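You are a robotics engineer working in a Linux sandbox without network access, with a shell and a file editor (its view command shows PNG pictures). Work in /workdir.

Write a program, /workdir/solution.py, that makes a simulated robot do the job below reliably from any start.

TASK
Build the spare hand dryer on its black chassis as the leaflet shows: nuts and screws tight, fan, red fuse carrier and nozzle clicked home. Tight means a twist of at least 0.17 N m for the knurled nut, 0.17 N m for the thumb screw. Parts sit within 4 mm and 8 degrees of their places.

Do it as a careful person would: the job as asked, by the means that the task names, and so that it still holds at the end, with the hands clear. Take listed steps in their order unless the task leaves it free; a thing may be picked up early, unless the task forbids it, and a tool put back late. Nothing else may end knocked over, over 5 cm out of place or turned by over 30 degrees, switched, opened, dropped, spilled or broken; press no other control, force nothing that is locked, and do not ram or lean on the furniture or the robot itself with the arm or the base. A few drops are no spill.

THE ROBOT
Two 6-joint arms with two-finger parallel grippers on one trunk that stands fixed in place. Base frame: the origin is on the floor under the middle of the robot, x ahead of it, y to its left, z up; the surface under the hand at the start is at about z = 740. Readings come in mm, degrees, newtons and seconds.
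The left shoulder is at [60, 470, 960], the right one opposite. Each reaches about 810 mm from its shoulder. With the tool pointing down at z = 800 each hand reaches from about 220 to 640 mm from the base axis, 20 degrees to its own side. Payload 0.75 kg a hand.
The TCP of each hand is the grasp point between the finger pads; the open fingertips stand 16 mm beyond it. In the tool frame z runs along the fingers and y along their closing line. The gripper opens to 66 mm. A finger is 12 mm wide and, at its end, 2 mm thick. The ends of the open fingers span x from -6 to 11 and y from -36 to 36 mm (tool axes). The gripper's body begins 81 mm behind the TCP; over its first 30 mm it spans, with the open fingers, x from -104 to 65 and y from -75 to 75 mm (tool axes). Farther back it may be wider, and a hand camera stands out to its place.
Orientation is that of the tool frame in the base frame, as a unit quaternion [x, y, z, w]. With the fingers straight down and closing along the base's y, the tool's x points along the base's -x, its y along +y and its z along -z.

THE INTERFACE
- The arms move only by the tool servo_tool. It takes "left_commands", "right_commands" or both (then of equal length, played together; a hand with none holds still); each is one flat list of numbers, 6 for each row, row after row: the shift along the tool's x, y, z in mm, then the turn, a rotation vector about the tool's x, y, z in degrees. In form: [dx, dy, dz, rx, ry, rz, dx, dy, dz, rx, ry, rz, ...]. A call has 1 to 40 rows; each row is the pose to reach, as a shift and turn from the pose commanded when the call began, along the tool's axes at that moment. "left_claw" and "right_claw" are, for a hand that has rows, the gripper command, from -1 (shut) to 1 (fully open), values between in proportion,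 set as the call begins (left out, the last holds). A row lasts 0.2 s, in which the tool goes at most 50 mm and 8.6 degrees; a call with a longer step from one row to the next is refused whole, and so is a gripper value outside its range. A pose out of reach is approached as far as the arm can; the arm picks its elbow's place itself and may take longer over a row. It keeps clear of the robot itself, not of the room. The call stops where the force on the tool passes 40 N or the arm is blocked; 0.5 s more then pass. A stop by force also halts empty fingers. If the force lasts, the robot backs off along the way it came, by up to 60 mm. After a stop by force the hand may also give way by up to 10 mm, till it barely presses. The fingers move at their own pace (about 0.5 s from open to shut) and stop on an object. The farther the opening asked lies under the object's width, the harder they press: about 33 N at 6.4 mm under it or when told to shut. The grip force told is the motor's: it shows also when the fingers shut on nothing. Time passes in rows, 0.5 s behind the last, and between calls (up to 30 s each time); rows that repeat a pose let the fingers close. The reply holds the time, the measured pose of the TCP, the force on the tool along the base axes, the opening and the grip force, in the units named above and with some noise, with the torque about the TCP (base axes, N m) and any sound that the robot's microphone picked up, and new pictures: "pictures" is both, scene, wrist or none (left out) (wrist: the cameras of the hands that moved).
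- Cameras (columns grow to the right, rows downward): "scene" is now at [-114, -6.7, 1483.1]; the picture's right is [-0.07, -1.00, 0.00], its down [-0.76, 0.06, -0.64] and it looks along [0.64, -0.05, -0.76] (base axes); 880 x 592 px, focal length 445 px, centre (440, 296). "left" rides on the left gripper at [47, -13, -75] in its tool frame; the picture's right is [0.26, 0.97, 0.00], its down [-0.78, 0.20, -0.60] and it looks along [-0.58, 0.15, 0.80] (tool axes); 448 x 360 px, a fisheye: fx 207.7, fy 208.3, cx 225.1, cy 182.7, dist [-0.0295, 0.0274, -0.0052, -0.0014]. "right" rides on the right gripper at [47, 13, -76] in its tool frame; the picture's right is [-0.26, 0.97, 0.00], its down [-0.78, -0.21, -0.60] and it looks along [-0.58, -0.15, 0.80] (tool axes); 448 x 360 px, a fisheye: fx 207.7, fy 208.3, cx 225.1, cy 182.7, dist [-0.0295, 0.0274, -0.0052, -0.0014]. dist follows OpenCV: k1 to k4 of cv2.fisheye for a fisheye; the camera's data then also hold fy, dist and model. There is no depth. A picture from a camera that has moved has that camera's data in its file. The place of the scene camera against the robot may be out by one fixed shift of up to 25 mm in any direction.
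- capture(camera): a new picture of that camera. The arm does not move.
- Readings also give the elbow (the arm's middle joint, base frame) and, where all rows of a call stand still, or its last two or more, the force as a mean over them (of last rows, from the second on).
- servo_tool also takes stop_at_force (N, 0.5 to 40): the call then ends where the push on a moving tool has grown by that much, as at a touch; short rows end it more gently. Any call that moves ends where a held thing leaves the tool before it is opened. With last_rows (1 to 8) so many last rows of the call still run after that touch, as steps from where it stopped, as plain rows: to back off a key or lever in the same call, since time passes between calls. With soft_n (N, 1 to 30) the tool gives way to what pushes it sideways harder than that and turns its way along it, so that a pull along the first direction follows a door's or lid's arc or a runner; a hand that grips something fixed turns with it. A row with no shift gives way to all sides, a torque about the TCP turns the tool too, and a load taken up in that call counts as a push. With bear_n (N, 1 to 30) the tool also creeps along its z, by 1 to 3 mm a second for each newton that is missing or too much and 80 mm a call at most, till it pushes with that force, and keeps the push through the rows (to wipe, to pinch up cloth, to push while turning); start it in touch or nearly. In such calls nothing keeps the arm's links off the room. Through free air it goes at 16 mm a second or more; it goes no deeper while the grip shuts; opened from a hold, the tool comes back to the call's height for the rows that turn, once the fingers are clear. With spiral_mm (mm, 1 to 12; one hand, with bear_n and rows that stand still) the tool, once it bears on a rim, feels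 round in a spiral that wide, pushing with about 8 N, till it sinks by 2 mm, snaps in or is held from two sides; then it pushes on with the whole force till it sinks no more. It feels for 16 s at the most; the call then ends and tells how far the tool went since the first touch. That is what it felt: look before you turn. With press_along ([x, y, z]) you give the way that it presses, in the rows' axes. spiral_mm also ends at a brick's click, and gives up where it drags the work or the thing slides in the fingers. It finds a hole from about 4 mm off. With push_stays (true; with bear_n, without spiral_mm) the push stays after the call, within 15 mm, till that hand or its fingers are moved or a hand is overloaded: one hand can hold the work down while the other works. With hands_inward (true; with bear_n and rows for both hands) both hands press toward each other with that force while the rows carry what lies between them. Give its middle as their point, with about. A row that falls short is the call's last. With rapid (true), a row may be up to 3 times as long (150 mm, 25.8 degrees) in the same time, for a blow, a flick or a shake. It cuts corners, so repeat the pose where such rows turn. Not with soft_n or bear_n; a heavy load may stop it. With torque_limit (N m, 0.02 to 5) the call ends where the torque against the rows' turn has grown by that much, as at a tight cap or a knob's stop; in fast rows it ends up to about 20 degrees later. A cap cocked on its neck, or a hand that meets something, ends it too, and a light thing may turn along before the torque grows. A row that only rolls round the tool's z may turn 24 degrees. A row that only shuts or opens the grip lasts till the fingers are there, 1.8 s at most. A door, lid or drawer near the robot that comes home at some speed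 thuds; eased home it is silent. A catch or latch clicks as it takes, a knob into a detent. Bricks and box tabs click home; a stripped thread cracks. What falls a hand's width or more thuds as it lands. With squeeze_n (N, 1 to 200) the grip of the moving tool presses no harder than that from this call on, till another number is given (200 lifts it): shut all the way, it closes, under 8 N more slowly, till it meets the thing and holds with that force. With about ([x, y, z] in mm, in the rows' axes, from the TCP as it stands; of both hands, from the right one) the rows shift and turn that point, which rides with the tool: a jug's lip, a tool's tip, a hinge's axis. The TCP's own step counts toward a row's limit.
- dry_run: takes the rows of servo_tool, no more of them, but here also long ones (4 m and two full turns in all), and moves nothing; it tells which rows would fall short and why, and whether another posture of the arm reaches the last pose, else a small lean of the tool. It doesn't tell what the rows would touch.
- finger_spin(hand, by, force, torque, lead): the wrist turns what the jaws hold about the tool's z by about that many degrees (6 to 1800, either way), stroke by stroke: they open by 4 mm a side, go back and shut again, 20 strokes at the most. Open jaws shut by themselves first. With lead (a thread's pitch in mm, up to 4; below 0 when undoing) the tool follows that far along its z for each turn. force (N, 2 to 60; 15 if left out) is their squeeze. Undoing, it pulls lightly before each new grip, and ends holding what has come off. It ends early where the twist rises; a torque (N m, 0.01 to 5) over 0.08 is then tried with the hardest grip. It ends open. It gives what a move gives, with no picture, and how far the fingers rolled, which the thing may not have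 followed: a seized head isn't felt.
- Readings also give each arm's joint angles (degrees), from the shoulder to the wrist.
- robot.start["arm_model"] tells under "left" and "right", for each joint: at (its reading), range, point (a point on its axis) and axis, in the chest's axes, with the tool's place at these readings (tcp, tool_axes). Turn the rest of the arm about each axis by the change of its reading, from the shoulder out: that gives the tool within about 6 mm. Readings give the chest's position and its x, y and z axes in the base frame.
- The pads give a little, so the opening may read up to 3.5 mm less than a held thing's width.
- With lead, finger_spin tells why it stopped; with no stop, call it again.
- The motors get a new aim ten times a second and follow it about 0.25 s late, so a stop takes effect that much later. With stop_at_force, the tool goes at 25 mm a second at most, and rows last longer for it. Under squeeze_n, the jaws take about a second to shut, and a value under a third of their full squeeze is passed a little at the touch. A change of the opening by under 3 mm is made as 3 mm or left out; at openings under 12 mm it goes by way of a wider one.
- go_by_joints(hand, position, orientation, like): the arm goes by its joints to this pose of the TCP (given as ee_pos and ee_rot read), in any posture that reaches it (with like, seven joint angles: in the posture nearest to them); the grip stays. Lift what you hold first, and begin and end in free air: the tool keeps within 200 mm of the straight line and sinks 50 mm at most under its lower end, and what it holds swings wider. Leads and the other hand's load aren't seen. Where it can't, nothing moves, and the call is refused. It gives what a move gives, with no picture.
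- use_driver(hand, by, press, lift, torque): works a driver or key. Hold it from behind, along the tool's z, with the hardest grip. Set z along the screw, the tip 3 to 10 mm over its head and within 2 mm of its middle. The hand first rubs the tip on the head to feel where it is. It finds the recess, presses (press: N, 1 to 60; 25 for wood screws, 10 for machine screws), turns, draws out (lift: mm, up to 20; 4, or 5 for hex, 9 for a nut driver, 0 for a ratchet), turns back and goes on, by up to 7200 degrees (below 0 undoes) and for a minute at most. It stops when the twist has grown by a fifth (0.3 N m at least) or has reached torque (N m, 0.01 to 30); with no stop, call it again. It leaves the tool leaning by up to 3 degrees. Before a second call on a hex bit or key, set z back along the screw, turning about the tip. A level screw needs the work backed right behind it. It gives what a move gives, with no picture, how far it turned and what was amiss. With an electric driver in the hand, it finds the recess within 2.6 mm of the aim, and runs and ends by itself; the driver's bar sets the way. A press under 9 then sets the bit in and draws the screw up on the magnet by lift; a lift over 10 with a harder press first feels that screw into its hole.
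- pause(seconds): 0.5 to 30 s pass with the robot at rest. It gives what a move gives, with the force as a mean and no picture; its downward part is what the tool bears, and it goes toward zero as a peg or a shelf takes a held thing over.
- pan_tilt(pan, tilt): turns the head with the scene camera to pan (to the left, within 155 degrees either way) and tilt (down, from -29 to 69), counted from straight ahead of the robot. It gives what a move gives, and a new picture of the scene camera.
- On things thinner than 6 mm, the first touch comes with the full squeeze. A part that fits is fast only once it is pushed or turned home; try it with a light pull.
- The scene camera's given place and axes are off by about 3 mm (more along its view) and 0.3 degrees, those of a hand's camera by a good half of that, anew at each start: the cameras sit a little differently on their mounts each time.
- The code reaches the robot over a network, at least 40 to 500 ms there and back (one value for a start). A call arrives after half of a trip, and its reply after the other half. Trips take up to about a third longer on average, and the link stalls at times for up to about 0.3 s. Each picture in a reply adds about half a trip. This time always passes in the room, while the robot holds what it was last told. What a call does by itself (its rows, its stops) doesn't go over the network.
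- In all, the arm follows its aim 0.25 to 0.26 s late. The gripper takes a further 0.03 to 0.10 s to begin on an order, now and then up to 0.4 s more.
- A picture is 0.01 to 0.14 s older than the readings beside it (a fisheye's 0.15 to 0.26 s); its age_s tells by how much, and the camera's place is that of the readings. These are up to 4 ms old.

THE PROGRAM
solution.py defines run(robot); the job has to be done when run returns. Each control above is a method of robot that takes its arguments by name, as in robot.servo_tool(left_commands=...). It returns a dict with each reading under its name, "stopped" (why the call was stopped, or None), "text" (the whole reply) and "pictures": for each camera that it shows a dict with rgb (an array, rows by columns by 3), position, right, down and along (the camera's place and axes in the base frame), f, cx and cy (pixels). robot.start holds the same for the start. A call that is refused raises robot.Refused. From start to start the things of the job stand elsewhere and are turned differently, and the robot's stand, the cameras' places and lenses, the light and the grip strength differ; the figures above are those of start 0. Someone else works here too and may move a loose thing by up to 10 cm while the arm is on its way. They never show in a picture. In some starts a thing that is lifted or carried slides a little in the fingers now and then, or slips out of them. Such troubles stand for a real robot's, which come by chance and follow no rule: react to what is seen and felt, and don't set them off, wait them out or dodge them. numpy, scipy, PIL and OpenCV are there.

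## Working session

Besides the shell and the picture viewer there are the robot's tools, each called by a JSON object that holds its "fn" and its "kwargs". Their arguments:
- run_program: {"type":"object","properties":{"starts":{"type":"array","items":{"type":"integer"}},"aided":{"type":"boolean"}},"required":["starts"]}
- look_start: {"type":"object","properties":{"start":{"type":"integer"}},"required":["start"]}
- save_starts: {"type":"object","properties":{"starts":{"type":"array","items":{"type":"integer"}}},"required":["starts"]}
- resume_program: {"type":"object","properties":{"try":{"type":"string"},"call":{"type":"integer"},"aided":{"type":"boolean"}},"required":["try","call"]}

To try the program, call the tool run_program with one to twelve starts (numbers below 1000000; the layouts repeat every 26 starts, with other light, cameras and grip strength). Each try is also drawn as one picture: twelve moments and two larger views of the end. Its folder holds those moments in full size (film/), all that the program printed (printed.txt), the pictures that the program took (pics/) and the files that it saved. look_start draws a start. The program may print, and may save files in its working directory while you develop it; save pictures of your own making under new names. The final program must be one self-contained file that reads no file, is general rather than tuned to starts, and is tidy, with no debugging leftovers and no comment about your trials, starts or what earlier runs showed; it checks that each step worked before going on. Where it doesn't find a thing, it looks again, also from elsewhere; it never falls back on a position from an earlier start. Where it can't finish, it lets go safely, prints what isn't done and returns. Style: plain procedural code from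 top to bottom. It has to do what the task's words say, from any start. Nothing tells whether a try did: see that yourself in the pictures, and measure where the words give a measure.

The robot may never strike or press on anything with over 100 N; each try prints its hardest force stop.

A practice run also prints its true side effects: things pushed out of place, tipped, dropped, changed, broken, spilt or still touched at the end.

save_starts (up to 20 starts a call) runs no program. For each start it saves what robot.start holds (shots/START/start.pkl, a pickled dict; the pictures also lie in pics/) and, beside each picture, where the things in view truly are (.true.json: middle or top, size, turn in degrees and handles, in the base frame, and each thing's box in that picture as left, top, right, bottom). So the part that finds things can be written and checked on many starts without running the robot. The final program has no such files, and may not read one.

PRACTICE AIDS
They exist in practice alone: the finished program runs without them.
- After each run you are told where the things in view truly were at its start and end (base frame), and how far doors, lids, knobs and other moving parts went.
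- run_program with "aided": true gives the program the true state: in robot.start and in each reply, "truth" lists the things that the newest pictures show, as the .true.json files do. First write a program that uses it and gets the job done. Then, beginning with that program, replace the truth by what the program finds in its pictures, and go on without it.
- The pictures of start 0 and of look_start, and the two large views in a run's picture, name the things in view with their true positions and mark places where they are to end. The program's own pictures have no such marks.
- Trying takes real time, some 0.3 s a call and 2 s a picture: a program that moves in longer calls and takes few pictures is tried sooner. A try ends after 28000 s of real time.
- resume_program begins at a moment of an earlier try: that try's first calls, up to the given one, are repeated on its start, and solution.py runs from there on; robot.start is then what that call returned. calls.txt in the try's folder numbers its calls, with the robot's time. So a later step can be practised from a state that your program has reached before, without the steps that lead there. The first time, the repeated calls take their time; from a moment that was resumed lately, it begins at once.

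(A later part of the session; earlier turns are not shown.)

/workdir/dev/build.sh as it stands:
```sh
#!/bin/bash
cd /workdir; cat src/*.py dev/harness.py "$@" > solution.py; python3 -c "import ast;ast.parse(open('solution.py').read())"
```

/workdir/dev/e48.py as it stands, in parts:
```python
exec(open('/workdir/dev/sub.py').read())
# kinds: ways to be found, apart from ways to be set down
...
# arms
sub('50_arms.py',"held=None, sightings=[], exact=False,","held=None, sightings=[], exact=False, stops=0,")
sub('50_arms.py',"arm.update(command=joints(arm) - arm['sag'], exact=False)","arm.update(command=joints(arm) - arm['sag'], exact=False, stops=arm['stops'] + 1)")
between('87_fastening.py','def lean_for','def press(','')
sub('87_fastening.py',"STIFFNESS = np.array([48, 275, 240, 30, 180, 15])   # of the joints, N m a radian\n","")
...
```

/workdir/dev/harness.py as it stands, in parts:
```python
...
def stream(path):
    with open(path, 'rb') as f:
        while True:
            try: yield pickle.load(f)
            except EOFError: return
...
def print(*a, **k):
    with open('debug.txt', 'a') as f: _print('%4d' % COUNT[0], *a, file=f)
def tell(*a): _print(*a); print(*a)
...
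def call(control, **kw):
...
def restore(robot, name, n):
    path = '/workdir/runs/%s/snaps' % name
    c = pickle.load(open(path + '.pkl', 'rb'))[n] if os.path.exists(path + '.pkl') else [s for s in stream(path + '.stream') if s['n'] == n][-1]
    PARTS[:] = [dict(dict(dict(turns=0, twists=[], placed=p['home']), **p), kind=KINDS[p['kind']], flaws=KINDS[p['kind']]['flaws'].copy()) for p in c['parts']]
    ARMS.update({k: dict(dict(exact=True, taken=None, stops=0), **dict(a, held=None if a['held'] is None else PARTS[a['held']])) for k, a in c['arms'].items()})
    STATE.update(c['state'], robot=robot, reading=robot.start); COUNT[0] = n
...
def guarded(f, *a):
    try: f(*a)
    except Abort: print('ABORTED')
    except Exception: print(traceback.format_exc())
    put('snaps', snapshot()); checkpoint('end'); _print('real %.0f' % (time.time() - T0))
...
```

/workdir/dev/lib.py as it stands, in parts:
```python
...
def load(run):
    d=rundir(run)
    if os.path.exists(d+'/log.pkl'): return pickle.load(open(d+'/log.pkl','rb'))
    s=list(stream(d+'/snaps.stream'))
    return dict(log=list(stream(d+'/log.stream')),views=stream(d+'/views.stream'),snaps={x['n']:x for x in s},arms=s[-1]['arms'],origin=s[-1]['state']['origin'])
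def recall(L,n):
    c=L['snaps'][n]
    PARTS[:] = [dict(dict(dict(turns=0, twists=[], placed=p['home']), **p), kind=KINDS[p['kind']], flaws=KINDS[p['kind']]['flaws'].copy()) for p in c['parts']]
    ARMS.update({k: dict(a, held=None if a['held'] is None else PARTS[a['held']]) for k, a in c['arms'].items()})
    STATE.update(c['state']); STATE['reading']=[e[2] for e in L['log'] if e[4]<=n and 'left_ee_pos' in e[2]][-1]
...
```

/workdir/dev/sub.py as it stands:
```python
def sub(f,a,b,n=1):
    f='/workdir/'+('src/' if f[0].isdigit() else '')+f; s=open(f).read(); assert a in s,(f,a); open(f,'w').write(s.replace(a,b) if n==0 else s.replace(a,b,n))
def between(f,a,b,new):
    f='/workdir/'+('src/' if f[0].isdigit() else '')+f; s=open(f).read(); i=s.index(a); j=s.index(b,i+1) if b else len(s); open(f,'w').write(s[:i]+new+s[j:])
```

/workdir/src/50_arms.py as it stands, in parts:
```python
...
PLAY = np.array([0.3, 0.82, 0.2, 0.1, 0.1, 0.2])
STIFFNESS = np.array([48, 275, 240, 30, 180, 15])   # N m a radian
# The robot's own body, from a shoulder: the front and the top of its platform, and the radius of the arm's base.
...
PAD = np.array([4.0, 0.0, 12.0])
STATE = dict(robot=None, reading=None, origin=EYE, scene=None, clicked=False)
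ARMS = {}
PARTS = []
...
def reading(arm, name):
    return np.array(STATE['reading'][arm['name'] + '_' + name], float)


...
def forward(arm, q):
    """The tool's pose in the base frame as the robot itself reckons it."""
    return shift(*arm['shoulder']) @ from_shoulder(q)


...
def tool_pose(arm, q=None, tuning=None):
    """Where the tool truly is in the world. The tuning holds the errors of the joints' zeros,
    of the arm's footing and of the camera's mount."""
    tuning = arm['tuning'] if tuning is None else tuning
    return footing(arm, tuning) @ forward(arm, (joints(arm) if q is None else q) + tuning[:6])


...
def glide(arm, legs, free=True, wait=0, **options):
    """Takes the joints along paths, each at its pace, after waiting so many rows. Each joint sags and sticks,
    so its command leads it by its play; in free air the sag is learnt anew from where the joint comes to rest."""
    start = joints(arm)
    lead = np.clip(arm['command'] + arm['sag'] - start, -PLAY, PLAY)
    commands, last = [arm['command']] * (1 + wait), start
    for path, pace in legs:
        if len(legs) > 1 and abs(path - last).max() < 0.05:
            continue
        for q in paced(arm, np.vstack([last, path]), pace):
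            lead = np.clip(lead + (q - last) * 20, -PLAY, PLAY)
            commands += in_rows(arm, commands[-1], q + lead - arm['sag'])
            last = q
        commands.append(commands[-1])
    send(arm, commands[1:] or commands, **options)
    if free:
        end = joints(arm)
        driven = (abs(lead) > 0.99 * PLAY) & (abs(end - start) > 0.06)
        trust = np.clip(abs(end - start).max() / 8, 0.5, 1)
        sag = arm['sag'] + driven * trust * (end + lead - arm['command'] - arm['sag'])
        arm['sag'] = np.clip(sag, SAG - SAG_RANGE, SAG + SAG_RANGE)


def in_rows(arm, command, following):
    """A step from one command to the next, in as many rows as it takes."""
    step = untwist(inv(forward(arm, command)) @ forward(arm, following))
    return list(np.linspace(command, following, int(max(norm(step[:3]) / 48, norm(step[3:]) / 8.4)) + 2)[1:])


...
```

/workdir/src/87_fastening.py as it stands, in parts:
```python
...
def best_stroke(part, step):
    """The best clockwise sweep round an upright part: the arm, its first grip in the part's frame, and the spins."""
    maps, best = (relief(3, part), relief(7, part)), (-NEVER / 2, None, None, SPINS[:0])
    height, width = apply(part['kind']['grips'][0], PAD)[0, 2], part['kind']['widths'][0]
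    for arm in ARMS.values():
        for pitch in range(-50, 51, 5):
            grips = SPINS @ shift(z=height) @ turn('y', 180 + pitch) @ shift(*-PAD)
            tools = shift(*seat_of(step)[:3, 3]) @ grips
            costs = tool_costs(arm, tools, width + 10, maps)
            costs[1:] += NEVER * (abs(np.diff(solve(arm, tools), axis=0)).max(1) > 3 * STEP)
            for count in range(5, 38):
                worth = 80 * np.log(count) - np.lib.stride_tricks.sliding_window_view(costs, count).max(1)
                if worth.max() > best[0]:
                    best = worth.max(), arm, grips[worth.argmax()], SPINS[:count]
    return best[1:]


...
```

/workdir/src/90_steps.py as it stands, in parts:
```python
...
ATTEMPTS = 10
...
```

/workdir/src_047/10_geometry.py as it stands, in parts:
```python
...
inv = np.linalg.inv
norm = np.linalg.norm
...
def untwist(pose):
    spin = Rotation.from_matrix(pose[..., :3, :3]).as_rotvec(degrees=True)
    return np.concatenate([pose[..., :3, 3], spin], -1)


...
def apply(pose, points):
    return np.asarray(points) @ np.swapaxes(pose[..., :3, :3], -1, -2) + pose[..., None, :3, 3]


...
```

```bash
cd /workdir; cat dev/y6.py; sed -n 750,756p runs/047_start237/calls.txt | cut -c1-300; python3 - <<'E'
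exec(open('/workdir/dev/lib.py').read())
L=load('047_start237')
for e in L['log']:
    if e[4] in (752,753):
        print(e[4],{k:(np.reshape(v,(-1,6)) if 'commands' in k else v) for k,v in e[1].items()}); print(e[2]['text'][:1500])
recall(L,752)
for p in PARTS: 
    if p['placed']: print(p['kind']['name'],p['pose'][:3,3])
for e in L['log'][::-1]:
    if e[4]<800 and e[2].get('truth'):
        print(e[4],[(t['name'],np.array(t['centre'])-STATE['origin'][:3,3]) for t in e[2]['truth'] if 'nut' in t['name'] or t['name'].endswith('motor') or 'chassis' in t['name']])
    if e[4]<740: break
E
```

```text
def nut_yaw():
    p = reading(ARMS['left'], 'ee_pos'); t = min([t for t in TRUTH[0] if 'nut' in t['name']], key=lambda t: norm(t['centre'] - p))
    return t['yaw'] - [t['yaw'] for t in TRUTH[0] if t['name'].endswith('motor')][0] - 90
def probe(arm, tools, per_row, squeeze=200, dz=0, close=True):
    glide(arm, [(solve(arm, tools[:1]), 20)], wait=4, opening=33, squeeze_n=200); settle(arm, tools[0], 1.5)
    if close: stay(arm, 8, opening=0, squeeze_n=squeeze)
    t0 = tool_pose(arm)
    glide(arm, [(solve(arm, shift(z=dz) @ tools[1:]), per_row)], free=False)
    tell('sq', squeeze, 'pace', per_row, 'dz', dz, 'nut', nut_yaw(), 'tz %.2f' % twist_felt(arm), 'grip', reading(arm, 'grip_force'), opening_of(arm), gap(t0 @ shift(*PAD), tool_pose(arm) @ shift(*PAD))[:3].round(1))
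def experiment(robot):
    restore(robot, '042_start166', 362); TRUTH[0] = robot.start['truth']
    step = STEPS[3]; part = [p for p in named('knurled nut') if p['home']][0]
    arm, grip, spins = best_stroke(part, step)
    tools = part['pose'] @ spins[:6] @ grip
    probe(arm, tools, 4, close=False)
    for sq in (4, 8, 8, 13, 13, 18, 18, 25, 25, 200, 200): probe(arm, tools, 4, sq)
    probe(arm, tools, 7.5); probe(arm, tools, 1); probe(arm, tools, 4, dz=-2); probe(arm, shift(z=-3) @ tools, 4)
    probe(arm, part['pose'] @ spins[7:] @ grip, 4); probe(arm, part['pose'] @ spins[7:] @ grip, 4, close=False)
    move(arm, shift(z=4) @ tools[0], opening=33, wait=4); settle(arm, shift(z=4) @ tools[0], 1.5); stay(arm, 4, opening=0)
    command, lean, t0 = arm['command'], lean_for(arm, PAD), tool_pose(arm)
    for f in range(6, 50, 4):
        send(arm, np.linspace(arm['command'], command + f * lean, 4)[1:])
        m = gap(t0 @ shift(*PAD), tool_pose(arm) @ shift(*PAD))[:3]; tell('press', f, m.round(1), reading(arm, 'wrist_force'))
        if m[2] < -6: break
def run(robot): guarded(experiment, robot)
750 1929.8 s servo_tool
751 1931.7 s servo_tool
752 1933.5 s servo_tool
753 1935.4 s servo_tool
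754 1941.0 s servo_tool
755 1941.9 s go_by_joints
756 1946.0 s servo_tool
752 {'right_commands': array([[ 0.71,  1.24,  0.89,  1.26,  0.35,  2.54],
       [ 1.08,  2.26,  1.45,  3.73,  0.57,  7.68],
       [ 0.89,  2.37,  1.36,  6.16,  0.56, 12.86],
       [ 0.8 ,  2.42,  1.32,  7.77,  0.59, 16.31],
       [ 0.68,  2.45,  1.26,  8.58,  0.55, 18.03],
       [ 0.68,  2.45,  1.26,  8.58,  0.55, 18.03]])}
clock: 1933.5
left_ee_pos: [314.1, 507.8, 1052.7]
left_ee_rot: [-0.076, 0.997, 0.0, 0.006]
left_wrist_force: [0.0, 0.3, -0.4]
left_ft_torque: [0.0, -0.02, 0.0]
left_opening: 37.3
left_grip_force: 0.1
left_joint angles: [-8.5, -19.7, 0.0, 111.6, 0.0, 87.4, 0.2]
left_elbow: [15.0, 462.9, 1263.0]
right_ee_pos: [520.8, -27.5, 800.9]
right_ee_rot: [-0.425, 0.882, 0.08, 0.189]
right_wrist_force: [9.3, 6.9, -5.4]
right_ft_torque: [0.09, -0.05, 0.03]
right_opening: 33.3
right_grip_force: 0.0
right_joint angles: [43.1, 53.9, 0.0, 56.5, 3.1, 46.0, -10.0]
right_elbow: [263.1, -280.1, 1087.9]
right joints allow a turn about the tool's z of: [180.0, -160.0]
chest position: [0.0, 0.1, 960.0]
chest axes: [[1.0, 0.0, 0.0], [0.0, 1.0, 0.0], [0.0, 0.0, 1.0]]
head pan, tilt: [-4.0, 47.9]
753 {'right_commands': array([[ 0.99,  0.11,  0.82,  1.23,  0.05,  2.53],
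       [ 1.48,  0.3 ,  1.25,  3.61,  0.07,  7.62],
       [10.92,  1.09, 14.35,  5.99,  1.53, 12.7 ],
       [10.81,  1.13, 14.3 ,  7.62,  1.57, 16.09],
       [10.69,  1.11, 14.22,  8.45,  1.54, 17.78],
       [10.69,  1.11, 14.22,  8.45,  1.54, 17.78]])}
clock: 1935.4
left_ee_pos: [314.2, 508.0, 1052.5]
left_ee_rot: [-0.076, 0.997, 0.0, 0.006]
left_wrist_force: [-0.1, 0.5, -1.1]
left_ft_torque: [0.02, -0.02, -0.01]
left_opening: 37.3
left_grip_force: 0.1
left_joint angles: [-8.5, -19.7, 0.0, 111.6, 0.0, 87.4, 0.2]
left_elbow: [15.9, 463.0, 1262.9]
right_ee_pos: [520.7, -21.1, 811.7]
right_ee_rot: [-0.274, 0.936, 0.052, 0.215]
right_wrist_force: [10.4, 12.4, -2.5]
right_ft_torque: [-0.03, -0.06, -0.02]
right_opening: 33.3
right_grip_force: 0.0
right_joint angles: [46.5, 53.6, 0.0, 55.5, -9.8, 46.8, 19.1]
right_elbow: [251.1, -268.9, 1090.0]
right joints allow a turn about the tool's z of: [150.0, -190.0]
chest position: [0.0, 0.1, 960.0]
chest axes: [[1.0, 0.0, 0.0], [0.0, 1.0, 0.0], [0.0, 0.0, 1.0]]
head pan, tilt: [-4.0, 47.9]
stops so far: 1, the hardest at 147 N
stopped in row 6 (right hand): the force on the tool passed its limit at 147 N (the readings are from after the stop); the commanded pose is now the measured one
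chassis [2.53 2.12 0.  ]
motor [49.38  2.22 28.53]
knurled nut [ 50.77 -54.85  31.69]
knurled nut [48.46 60.18 31.2 ]
motor mount [47.94 60.7  15.85]
motor mount [ 49.79 -56.58  15.41]
799 [('motor', array([56.4 , -0.98, 57.1 ])), ('knurled nut', array([ 57.4 , -59.98,  43.1 ])), ('knurled nut', array([54.4 , 56.02, 43.1 ])), ('dryer chassis', array([10.4 , -2.98, 50.1 ]))]
798 [('motor', array([56.4 , -0.98, 57.1 ])), ('knurled nut', array([ 57.4 , -59.98,  43.1 ])), ('knurled nut', array([54.4 , 56.02, 43.1 ])), ('dryer chassis', array([10.4 , -2.98, 50.1 ]))]
797 [('motor', array([56.4 , -0.98, 57.1 ])), ('knurled nut', array([ 57.4 , -59.98,  43.1 ])), ('knurled nut', array([55.4 , 56.02, 43.1 ])), ('dryer chassis', array([10.4 , -2.98, 50.1 ]))]
796 [('motor', array([56.4 , -0.98, 57.1 ])), ('knurled nut', array([ 57.4 , -59.98,  43.1 ])), ('knurled nut', array([55.4 , 56.02, 43.1 ])), ('dryer chassis', array([10.4 , -2.98, 50.1 ]))]
795 [('motor', array([56.4 , -0.98, 57.1 ])), ('knurled nut', array([ 57.4 , -59.98,  43.1 ])), ('knurled nut', array([54.4 , 56.02, 43.1 ])), ('dryer chassis', array([10.4 , -2.98, 50.1 ]))]
794 [('motor', array([56.4 , -0.98, 57.1 ])), ('knurled nut', array([ 57.4 , -59.98,  43.1 ])), ('knurled nut', array([54.4 , 56.02, 43.1 ])), ('dryer chassis', array([10.4 , -2.98, 50.1 ]))]
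793 [('motor', array([56.4 , -0.98, 57.1 ])), ('knurled nut', array([ 57.4 , -59.98,  43.1 ])), ('knurled nut', array([54.4 , 56.02, 43.1 ])), ('dryer chassis', array([10.4 , -2.98, 50.1 ]))]
792 [('motor', array([56.4 , -0.98, 57.1 ])), ('knurled nut', array([ 57.4 , -59.98,  43.1 ])), ('knurled nut', array([54.4 , 56.02, 43.1 ])), ('dryer chassis', array([10.4 , -2.98, 50.1 ]))]
791 [('motor', array([56.4 , -0.98, 57.1 ])), ('knurled nut', array([ 57.4 , -59.98,  43.1 ])), ('knurled nut', array([54.4 , 56.02, 43.1 ])), ('dryer chassis', array([10.4 , -2.98, 50.1 ]))]
790 [('motor', array([56.4 , -0.98, 57.1 ])), ('knurled nut', array([ 57.4 , -59.98,  43.1 ])), ('knurled nut', array([54.4 , 56.02, 43.1 ])), ('dryer chassis', array([10.4 , -2.98, 50.1 ]))]
789 [('motor', array([56.4 , -0.98, 57.1 ])), ('knurled nut', array([ 57.4 , -59.98,  43.1 ])), ('knurled nut', array([54.4 , 56.02, 43.1 ])), ('dryer chassis', array([10.4 , -2.98, 50.1 ]))]
788 [('motor', array([56.4 , -0.98, 57.1 ])), ('knurled nut', array([ 57.4 , -59.98,  43.1 ])), ('knurled nut', array([54.4 , 56.02, 43.1 ])), ('dryer chassis', array([10.4 , -2.98, 50.1 ]))]
787 [('motor', array([55.4 , -0.98, 57.1 ])), ('knurled nut', array([ 57.4 , -59.98,  43.1 ])), ('knurled nut', array([54.4 , 56.02, 43.1 ])), ('dryer chassis', array([10.4 , -2.98, 50.1 ]))]
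786 [('motor', array([55.4 , -0.98, 57.1 ])), ('knurled nut', array([ 57.4 , -59.98,  43.1 ])), ('knurled nut', array([54.4 , 56.02, 43.1 ])), ('dryer chassis', array([10.4 , -2.98, 50.1 ]))]
785 [('motor', array([55.4 , -0.98, 57.1 ])), ('knurled nut', array([ 57.4 , -59.98,  43.1 ])), ('knurled nut', array([54.4 , 56.02, 43.1 ])), ('dryer chassis', array([10.4 , -2.98, 50.1 ]))]
784 [('motor', array([55.4 , -0.98, 57.1 ])), ('knurled nut', array([ 57.4 , -59.98,  43.1 ])), ('knurled nut', array([54.4 , 56.02, 43.1 ])), ('dryer chassis', array([ 9.4 , -2.98, 50.1 ]))]
783 [('motor', array([55.4 , -0.98, 57.1 ])), ('knurled nut', array([ 57.4 , -59.98,  43.1 ])), ('knurled nut', array([54.4 , 56.02, 43.1 ])), ('dryer chassis', array([ 9.4 , -2.98, 50.1 ]))]
782 [('motor', array([55.4 , -0.98, 57.1 ])), ('knurled nut', array([ 57.4 , -59.98,  43.1 ])), ('knurled nut', array([54.4 , 56.02, 43.1 ])), ('dryer chassis', array([ 9.4 , -2.98, 50.1 ]))]
781 [('motor', array([55.4 , -0.98, 57.1 ])), ('knurled nut', array([ 57.4 , -59.98,  43.1 ])), ('knurled nut', array([54.4 , 56.02, 43.1 ])), ('dryer chassis', array([10.4 , -2.98, 50.1 ]))]
780 [('motor', array([55.4 , -0.98, 57.1 ])), ('knurled nut', array([ 57.4 , -59.98,  43.1 ])), ('knurled nut', array([54.4 , 56.02, 43.1 ])), ('dryer chassis', array([10.4 , -2.98, 50.1 ]))]
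779 [('motor', array([55.4 , -0.98, 57.1 ])), ('knurled nut', array([ 57.4 , -59.98,  43.1 ])), ('knurled nut', array([54.4 , 56.02, 43.1 ])), ('dryer chassis', array([10.4 , -2.98, 50.1 ]))]
778 [('motor', array([56.4 , -0.98, 57.1 ])), ('knurled nut', array([ 57.4 , -59.98,  43.1 ])), ('knurled nut', array([55.4 , 56.02, 43.1 ])), ('dryer chassis', array([10.4 , -2.98, 50.1 ]))]
777 [('motor', array([56.4 , -0.98, 57.1 ])), ('knurled nut', array([ 57.4 , -59.98,  43.1 ])), ('knurled nut', array([55.4 , 56.02, 43.1 ])), ('dryer chassis', array([10.4 , -2.98, 50.1 ]))]
776 [('motor', array([56.4 , -0.98, 57.1 ])), ('knurled nut', array([ 57.4 , -59.98,  43.1 ])), ('knurled nut', array([55.4 , 56.02, 43.1 ])), ('dryer chassis', array([10.4 , -2.98, 50.1 ]))]
775 [('motor', array([56.4 , -0.98, 57.1 ])), ('knurled nut', array([ 57.4 , -59.98,  43.1 ])), ('knurled nut', array([55.4 , 56.02, 43.1 ])), ('dryer chassis', array([10.4 , -2.98, 50.1 ]))]
774 [('motor', array([56.4 , -0.98, 57.1 ])), ('knurled nut', array([ 57.4 , -59.98,  43.1 ])), ('knurled nut', array([55.4 , 56.02, 43.1 ])), ('dryer chassis', array([10.4 , -2.98, 50.1 ]))]
773 [('motor', array([56.4 , -0.98, 57.1 ])), ('knurled nut', array([ 57.4 , -59.98,  43.1 ])), ('knurled nut', array([55.4 , 56.02, 43.1 ])), ('dryer chassis', array([10.4 , -2.98, 50.1 ]))]
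772 [('motor', array([56.4 , -0.98, 57.1 ])), ('knurled nut', array([ 57.4 , -59.98,  43.1 ])), ('knurled nut', array([55.4 , 56.02, 43.1 ])), ('dryer chassis', array([10.4 , -2.98, 50.1 ]))]
771 [('motor', array([56.4 , -0.98, 57.1 ])), ('knurled nut', array([ 57.4 , -59.98,  43.1 ])), ('knurled nut', array([55.4 , 56.02, 43.1 ])), ('dryer chassis', array([10.4 , -2.98, 50.1 ]))]
770 [('motor', array([56.4 , -0.98, 57.1 ])), ('knurled nut', array([ 57.4 , -59.98,  43.1 ])), ('knurled nut', array([55.4 , 56.02, 43.1 ])), ('dryer chassis', array([10.4 , -2.98, 50.1 ]))]
769 [('motor', array([56.4 , -0.98, 57.1 ])), ('knurled nut', array([ 57.4 , -59.98,  43.1 ])), ('knurled nut', array([55.4 , 56.02, 43.1 ])), ('dryer chassis', array([10.4 , -2.98, 50.1 ]))]
768 [('motor', array([56.4 , -0.98, 57.1 ])), ('knurled nut', array([ 57.4 , -59.98,  43.1 ])), ('knurled nut', array([55.4 , 56.02, 43.1 ])), ('dryer chassis', array([10.4 , -2.98, 50.1 ]))]
767 [('motor', array([56.4 , -0.98, 57.1 ])), ('knurled nut', array([ 57.4 , -59.98,  43.1 ])), ('knurled nut', array([55.4 , 56.02, 43.1 ])), ('dryer chassis', array([10.4 , -2.98, 50.1 ]))]
766 [('motor', array([56.4 , -0.98, 57.1 ])), ('knurled nut', array([ 57.4 , -59.98,  43.1 ])), ('knurled nut', array([55.4 , 56.02, 43.1 ])), ('dryer chassis', array([10.4 , -2.98, 50.1 ]))]
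765 [('motor', array([56.4 , -0.98, 57.1 ])), ('knurled nut', array([ 57.4 , -59.98,  43.1 ])), ('knurled nut', array([55.4 , 56.02, 43.1 ])), ('dryer chassis', array([10.4 , -2.98, 50.1 ]))]
764 [('motor', array([56.4 , -0.98, 57.1 ])), ('knurled nut', array([ 57.4 , -59.98,  43.1 ])), ('knurled nut', array([55.4 , 56.02, 43.1 ])), ('dryer chassis', array([10.4 , -2.98, 50.1 ]))]
763 [('motor', array([56.4 , -0.98, 57.1 ])), ('knurled nut', array([ 57.4 , -59.98,  43.1 ])), ('knurled nut', array([55.4 , 56.02, 43.1 ])), ('dryer chassis', array([10.4 , -2.98, 50.1 ]))]
762 [('motor', array([56.4 , -0.98, 57.1 ])), ('knurled nut', array([ 57.4 , -59.98,  43.1 ])), ('knurled nut', array([55.4 , 56.02, 43.1 ])), ('dryer chassis', array([10.4 , -2.98, 50.1 ]))]
761 [('motor', array([56.4 , -0.98, 57.1 ])), ('knurled nut', array([ 57.4 , -59.98,  43.1 ])), ('knurled nut', array([55.4 , 56.02, 43.1 ]))]
760 [('motor', array([56.4 , -0.98, 57.1 ])), ('knurled nut', array([ 57.4 , -59.98,  43.1 ])), ('knurled nut', array([55.4 , 56.02, 43.1 ]))]
759 [('motor', array([56.4 , -0.98, 57.1 ])), ('knurled nut', array([ 57.4 , -59.98,  43.1 ])), ('knurled nut', array([55.4 , 56.02, 43.1 ])), ('dryer chassis', array([10.4 , -2.98, 50.1 ]))]
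758 [('motor', array([56.4 , -0.98, 57.1 ])), ('knurled nut', array([ 57.4 , -59.98,  43.1 ])), ('knurled nut', array([55.4 , 56.02, 43.1 ])), ('dryer chassis', array([10.4 , -2.98, 50.1 ]))]
757 [('motor', array([56.4 , -0.98, 57.1 ])), ('knurled nut', array([ 57.4 , -59.98,  43.1 ])), ('knurled nut', array([55.4 , 56.02, 43.1 ])), ('dryer chassis', array([10.4 , -2.98, 50.1 ]))]
756 [('motor', array([56.4 , -0.98, 57.1 ])), ('knurled nut', array([ 57.4 , -59.98,  43.1 ])), ('knurled nut', array([55.4 , 56.02, 43.1 ])), ('dryer chassis', array([10.4 , -2.98, 50.1 ]))]
755 [('motor', array([56.4 , -0.98, 57.1 ])), ('knurled nut', array([ 57.4 , -59.98,  43.1 ])), ('knurled nut', array([55.4 , 56.02, 43.1 ]))]
754 [('motor', array([56.4 , -0.98, 57.1 ])), ('knurled nut', array([ 57.4 , -59.98,  43.1 ])), ('knurled nut', array([55.4 , 56.02, 43.1 ]))]
753 [('motor', array([56.4 , -0.98, 57.1 ])), ('knurled nut', array([ 57.4 , -59.98,  43.1 ])), ('knurled nut', array([55.4 , 56.02, 43.1 ])), ('dryer chassis', array([10.4 , -2.98, 50.1 ]))]
752 [('motor', array([54.4 , -2.98, 57.1 ])), ('knurled nut', array([ 56.4 , -61.98,  43.1 ])), ('knurled nut', array([55.4 , 54.02, 43.1 ])), ('dryer chassis', array([ 9.4 , -3.98, 50.1 ]))]
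751 [('motor', array([54.4 , -2.98, 57.1 ])), ('knurled nut', array([ 56.4 , -61.98,  43.1 ])), ('knurled nut', array([55.4 , 54.02, 43.1 ])), ('dryer chassis', array([ 9.4 , -3.98, 50.1 ]))]
750 [('motor', array([54.4 , -2.98, 57.1 ])), ('knurled nut', array([ 56.4 , -61.98,  43.1 ])), ('knurled nut', array([55.4 , 54.02, 43.1 ])), ('dryer chassis', array([ 9.4 , -3.98, 50.1 ]))]
749 [('motor', array([54.4 , -2.98, 57.1 ])), ('knurled nut', array([ 56.4 , -61.98,  43.1 ])), ('knurled nut', array([55.4 , 54.02, 43.1 ])), ('dryer chassis', array([ 9.4 , -3.98, 50.1 ]))]
748 [('motor', array([54.4 , -2.98, 57.1 ])), ('knurled nut', array([ 56.4 , -61.98,  43.1 ])), ('knurled nut', array([55.4 , 54.02, 43.1 ])), ('dryer chassis', array([ 9.4 , -3.98, 50.1 ]))]
747 [('motor', array([54.4 , -2.98, 57.1 ])), ('knurled nut', array([ 56.4 , -61.98,  43.1 ])), ('knurled nut', array([55.4 , 54.02, 43.1 ])), ('dryer chassis', array([ 9.4 , -3.98, 50.1 ]))]
746 [('motor', array([54.4 , -2.98, 57.1 ])), ('knurled nut', array([ 56.4 , -61.98,  44.1 ])), ('knurled nut', array([55.4 , 54.02, 43.1 ])), ('dryer chassis', array([ 9.4 , -3.98, 50.1 ]))]
745 [('motor', array([54.4 , -2.98, 57.1 ])), ('knurled nut', array([ 56.4 , -61.98,  44.1 ])), ('knurled nut', array([55.4 , 54.02, 43.1 ])), ('dryer chassis', array([ 9.4 , -3.98, 50.1 ]))]
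744 [('motor', array([54.4 , -2.98, 57.1 ])), ('knurled nut', array([ 56.4 , -61.98,  44.1 ])), ('knurled nut', array([55.4 , 54.02, 43.1 ])), ('dryer chassis', array([ 9.4 , -3.98, 50.1 ]))]
743 [('motor', array([54.4 , -2.98, 57.1 ])), ('knurled nut', array([ 56.4 , -61.98,  44.1 ])), ('knurled nut', array([55.4 , 54.02, 43.1 ])), ('dryer chassis', array([ 9.4 , -3.98, 50.1 ]))]
742 [('motor', array([54.4 , -2.98, 57.1 ])), ('knurled nut', array([ 55.4 , -61.98,  44.1 ])), ('knurled nut', array([54.4 , 54.02, 43.1 ])), ('dryer chassis', array([ 9.4 , -3.98, 50.1 ]))]
741 [('motor', array([54.4 , -2.98, 57.1 ])), ('knurled nut', array([ 55.4 , -61.98,  44.1 ])), ('knurled nut', array([54.4 , 54.02, 43.1 ])), ('dryer chassis', array([ 9.4 , -3.98, 50.1 ]))]
740 [('motor', array([54.4 , -2.98, 57.1 ])), ('knurled nut', array([ 55.4 , -61.98,  44.1 ])), ('knurled nut', array([54.4 , 54.02, 43.1 ])), ('dryer chassis', array([ 9.4 , -3.98, 50.1 ]))]
739 [('motor', array([54.4 , -2.98, 57.1 ])), ('knurled nut', array([ 55.4 , -61.98,  44.1 ])), ('knurled nut', array([54.4 , 54.02, 43.1 ])), ('dryer chassis', array([ 9.4 , -3.98, 50.1 ]))]
```

```bash
cd /workdir; cat > dev/y8.py <<'E'
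def experiment(robot):
    restore(robot, '047_start237', 752); arm = ARMS['right']
    kw = [e[1] for e in stream('/workdir/runs/047_start237/log.stream') if e[4] == 753][0]
    r = call('servo_tool', pictures='wrist', **kw)
    tell(r['stopped'], apply(tool_pose(arm), PAD), reading(arm, 'wrist_force'))
def run(robot): guarded(experiment, robot)
E
dev/build.sh dev/y8.py
```

```text
(no output)
```

{"fn": "resume_program", "kwargs": {"try": "047_start237", "call": 752, "aided": true}}

```text
start 237: the program ran to its end; ended at 1936 s after 1 calls; force stops 0; side effects: none; picture: runs/048_start237/film.png
truly, at the start (base frame, mm): motor middle [617.0, 384.0, 771.0], turned 92.0 degrees; dryer cover middle [480.0, -215.0, 802.0], turned -90.0 degrees; heater cassette middle [454.0, 391.0, 777.0], turned -67.0 degrees; sensor board middle [515.0, 292.0, 776.0], turned 151.0 degrees; air filter middle [423.0, 278.0, 777.0], turned -78.0 degrees; capacitor middle [523.0, 368.0, 775.0], turned 107.0 degrees; motor mount middle [253.0, -65.0, 750.0], turned -91.0 degrees; motor mount middle [531.0, 236.0, 755.0], turned -95.0 degrees; fan wheel middle [475.0, 173.0, 758.0], turned 0.0 degrees; fuse carrier middle [609.0, 80.0, 755.0], turned -47.0 degrees; nozzle middle [334.0, -305.0, 762.0], turned 88.0 degrees; knurled nut middle [250.0, 326.0, 751.0], turned -86.0 degrees; thumb screw middle [279.0, 171.0, 760.0], turned -176.0 degrees; knurled nut middle [313.0, 412.0, 756.0], turned 170.0 degrees; thumb screw middle [312.0, -242.0, 760.0], turned -129.0 degrees; grey work board middle [435.0, 30.0, 751.0], turned -90.0 degrees
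truly, at the end (base frame, mm): motor middle [518.0, 32.0, 802.0], turned -89.0 degrees; dryer cover middle [483.0, -221.0, 802.0], turned -88.0 degrees; heater cassette middle [455.0, 391.0, 777.0], turned -67.0 degrees; sensor board middle [516.0, 292.0, 776.0], turned 151.0 degrees; air filter middle [424.0, 278.0, 777.0], turned -78.0 degrees; capacitor middle [524.0, 368.0, 775.0], turned 107.0 degrees; motor mount middle [520.0, -27.0, 771.0], turned -19.0 degrees; motor mount middle [518.0, 89.0, 771.0], turned 6.0 degrees; fan wheel middle [476.0, 173.0, 758.0], turned 0.0 degrees; fuse carrier middle [614.0, 80.0, 753.0], turned -46.0 degrees; nozzle middle [335.0, -305.0, 762.0], turned 88.0 degrees; knurled nut middle [520.0, -27.0, 788.0], turned -166.0 degrees; thumb screw middle [280.0, 171.0, 760.0], turned -176.0 degrees; knurled nut middle [519.0, 89.0, 788.0], turned -142.0 degrees; thumb screw middle [313.0, -242.0, 760.0], turned -129.0 degrees; dryer chassis middle [473.0, 31.0, 795.0], turned -89.0 degrees
None [[ 48.67 -55.48  37.37]] [-7.6 -9.6  2.1]
real 3632
```

```bash
cd /workdir; cat runs/048_start237/calls.txt | tail -3
```

```text
751 1931.7 s servo_tool
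752 1933.5 s servo_tool
753 1935.4 s servo_tool
```

```bash
cd /workdir; python3 - <<'E'
exec(open('/workdir/dev/sub.py').read())
sub('50_arms.py',"""            lead = np.clip(lead + (q - last) * 20, -PLAY, PLAY)
            commands += in_rows(arm, commands[-1], q + lead - arm['sag'])
""","""            change = np.clip(lead + (q - last) * 20, -PLAY, PLAY) - lead
            lead = lead + change
            commands += in_rows(arm, commands[-1], q + lead - arm['sag'], change[1] / EASE * (pace < 30))
""")
sub('50_arms.py',"""def in_rows(arm, command, following):
    \"\"\"A step from one command to the next, in as many rows as it takes.\"\"\"
    step = untwist(inv(forward(arm, command)) @ forward(arm, following))
    return list(np.linspace(command, following, int(max(norm(step[:3]) / 48, norm(step[3:]) / 8.4)) + 2)[1:])""",
"""def in_rows(arm, command, following, least):
    \"\"\"A step from one command to the next, in as many rows as it takes, and in more than the least.\"\"\"
    step = untwist(inv(forward(arm, command)) @ forward(arm, following))
    return list(np.linspace(command, following, int(max(norm(step[:3]) / 48, norm(step[3:]) / 8.4, least)) + 2)[1:])""")
sub('50_arms.py',"""STIFFNESS = np""","""EASE = 0.56   # the most that the shoulder's lead may swing downward in a row of a slow move, lest the hand plunge
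STIFFNESS = np""")
sub('87_fastening.py',"""    height, width = apply(part['kind']['grips'][0], PAD)[0, 2], part['kind']['widths'][0]""","""    height, width = apply(part['kind']['grips'][0], PAD)[0, 2] + 1.2, part['kind']['widths'][0]""")
E
grep -n "in_rows" src/*.py; cat > dev/y7.py <<'E'
LIMIT[0]=3.3*3600; ATTEMPTS=6
E
timeout 200 python3 dev/mock.py "[2]"; dev/build.sh dev/y7.py; rm -rf src_049; cp -r src src_049
```

```text
src/50_arms.py:172:            commands += in_rows(arm, commands[-1], q + lead - arm['sag'], change[1] / EASE * (pace < 30))
src/50_arms.py:184:def in_rows(arm, command, following, least):
  room None ['cover']
  aside cover 154
2 calls, rows [1051, 6806] 120s
```

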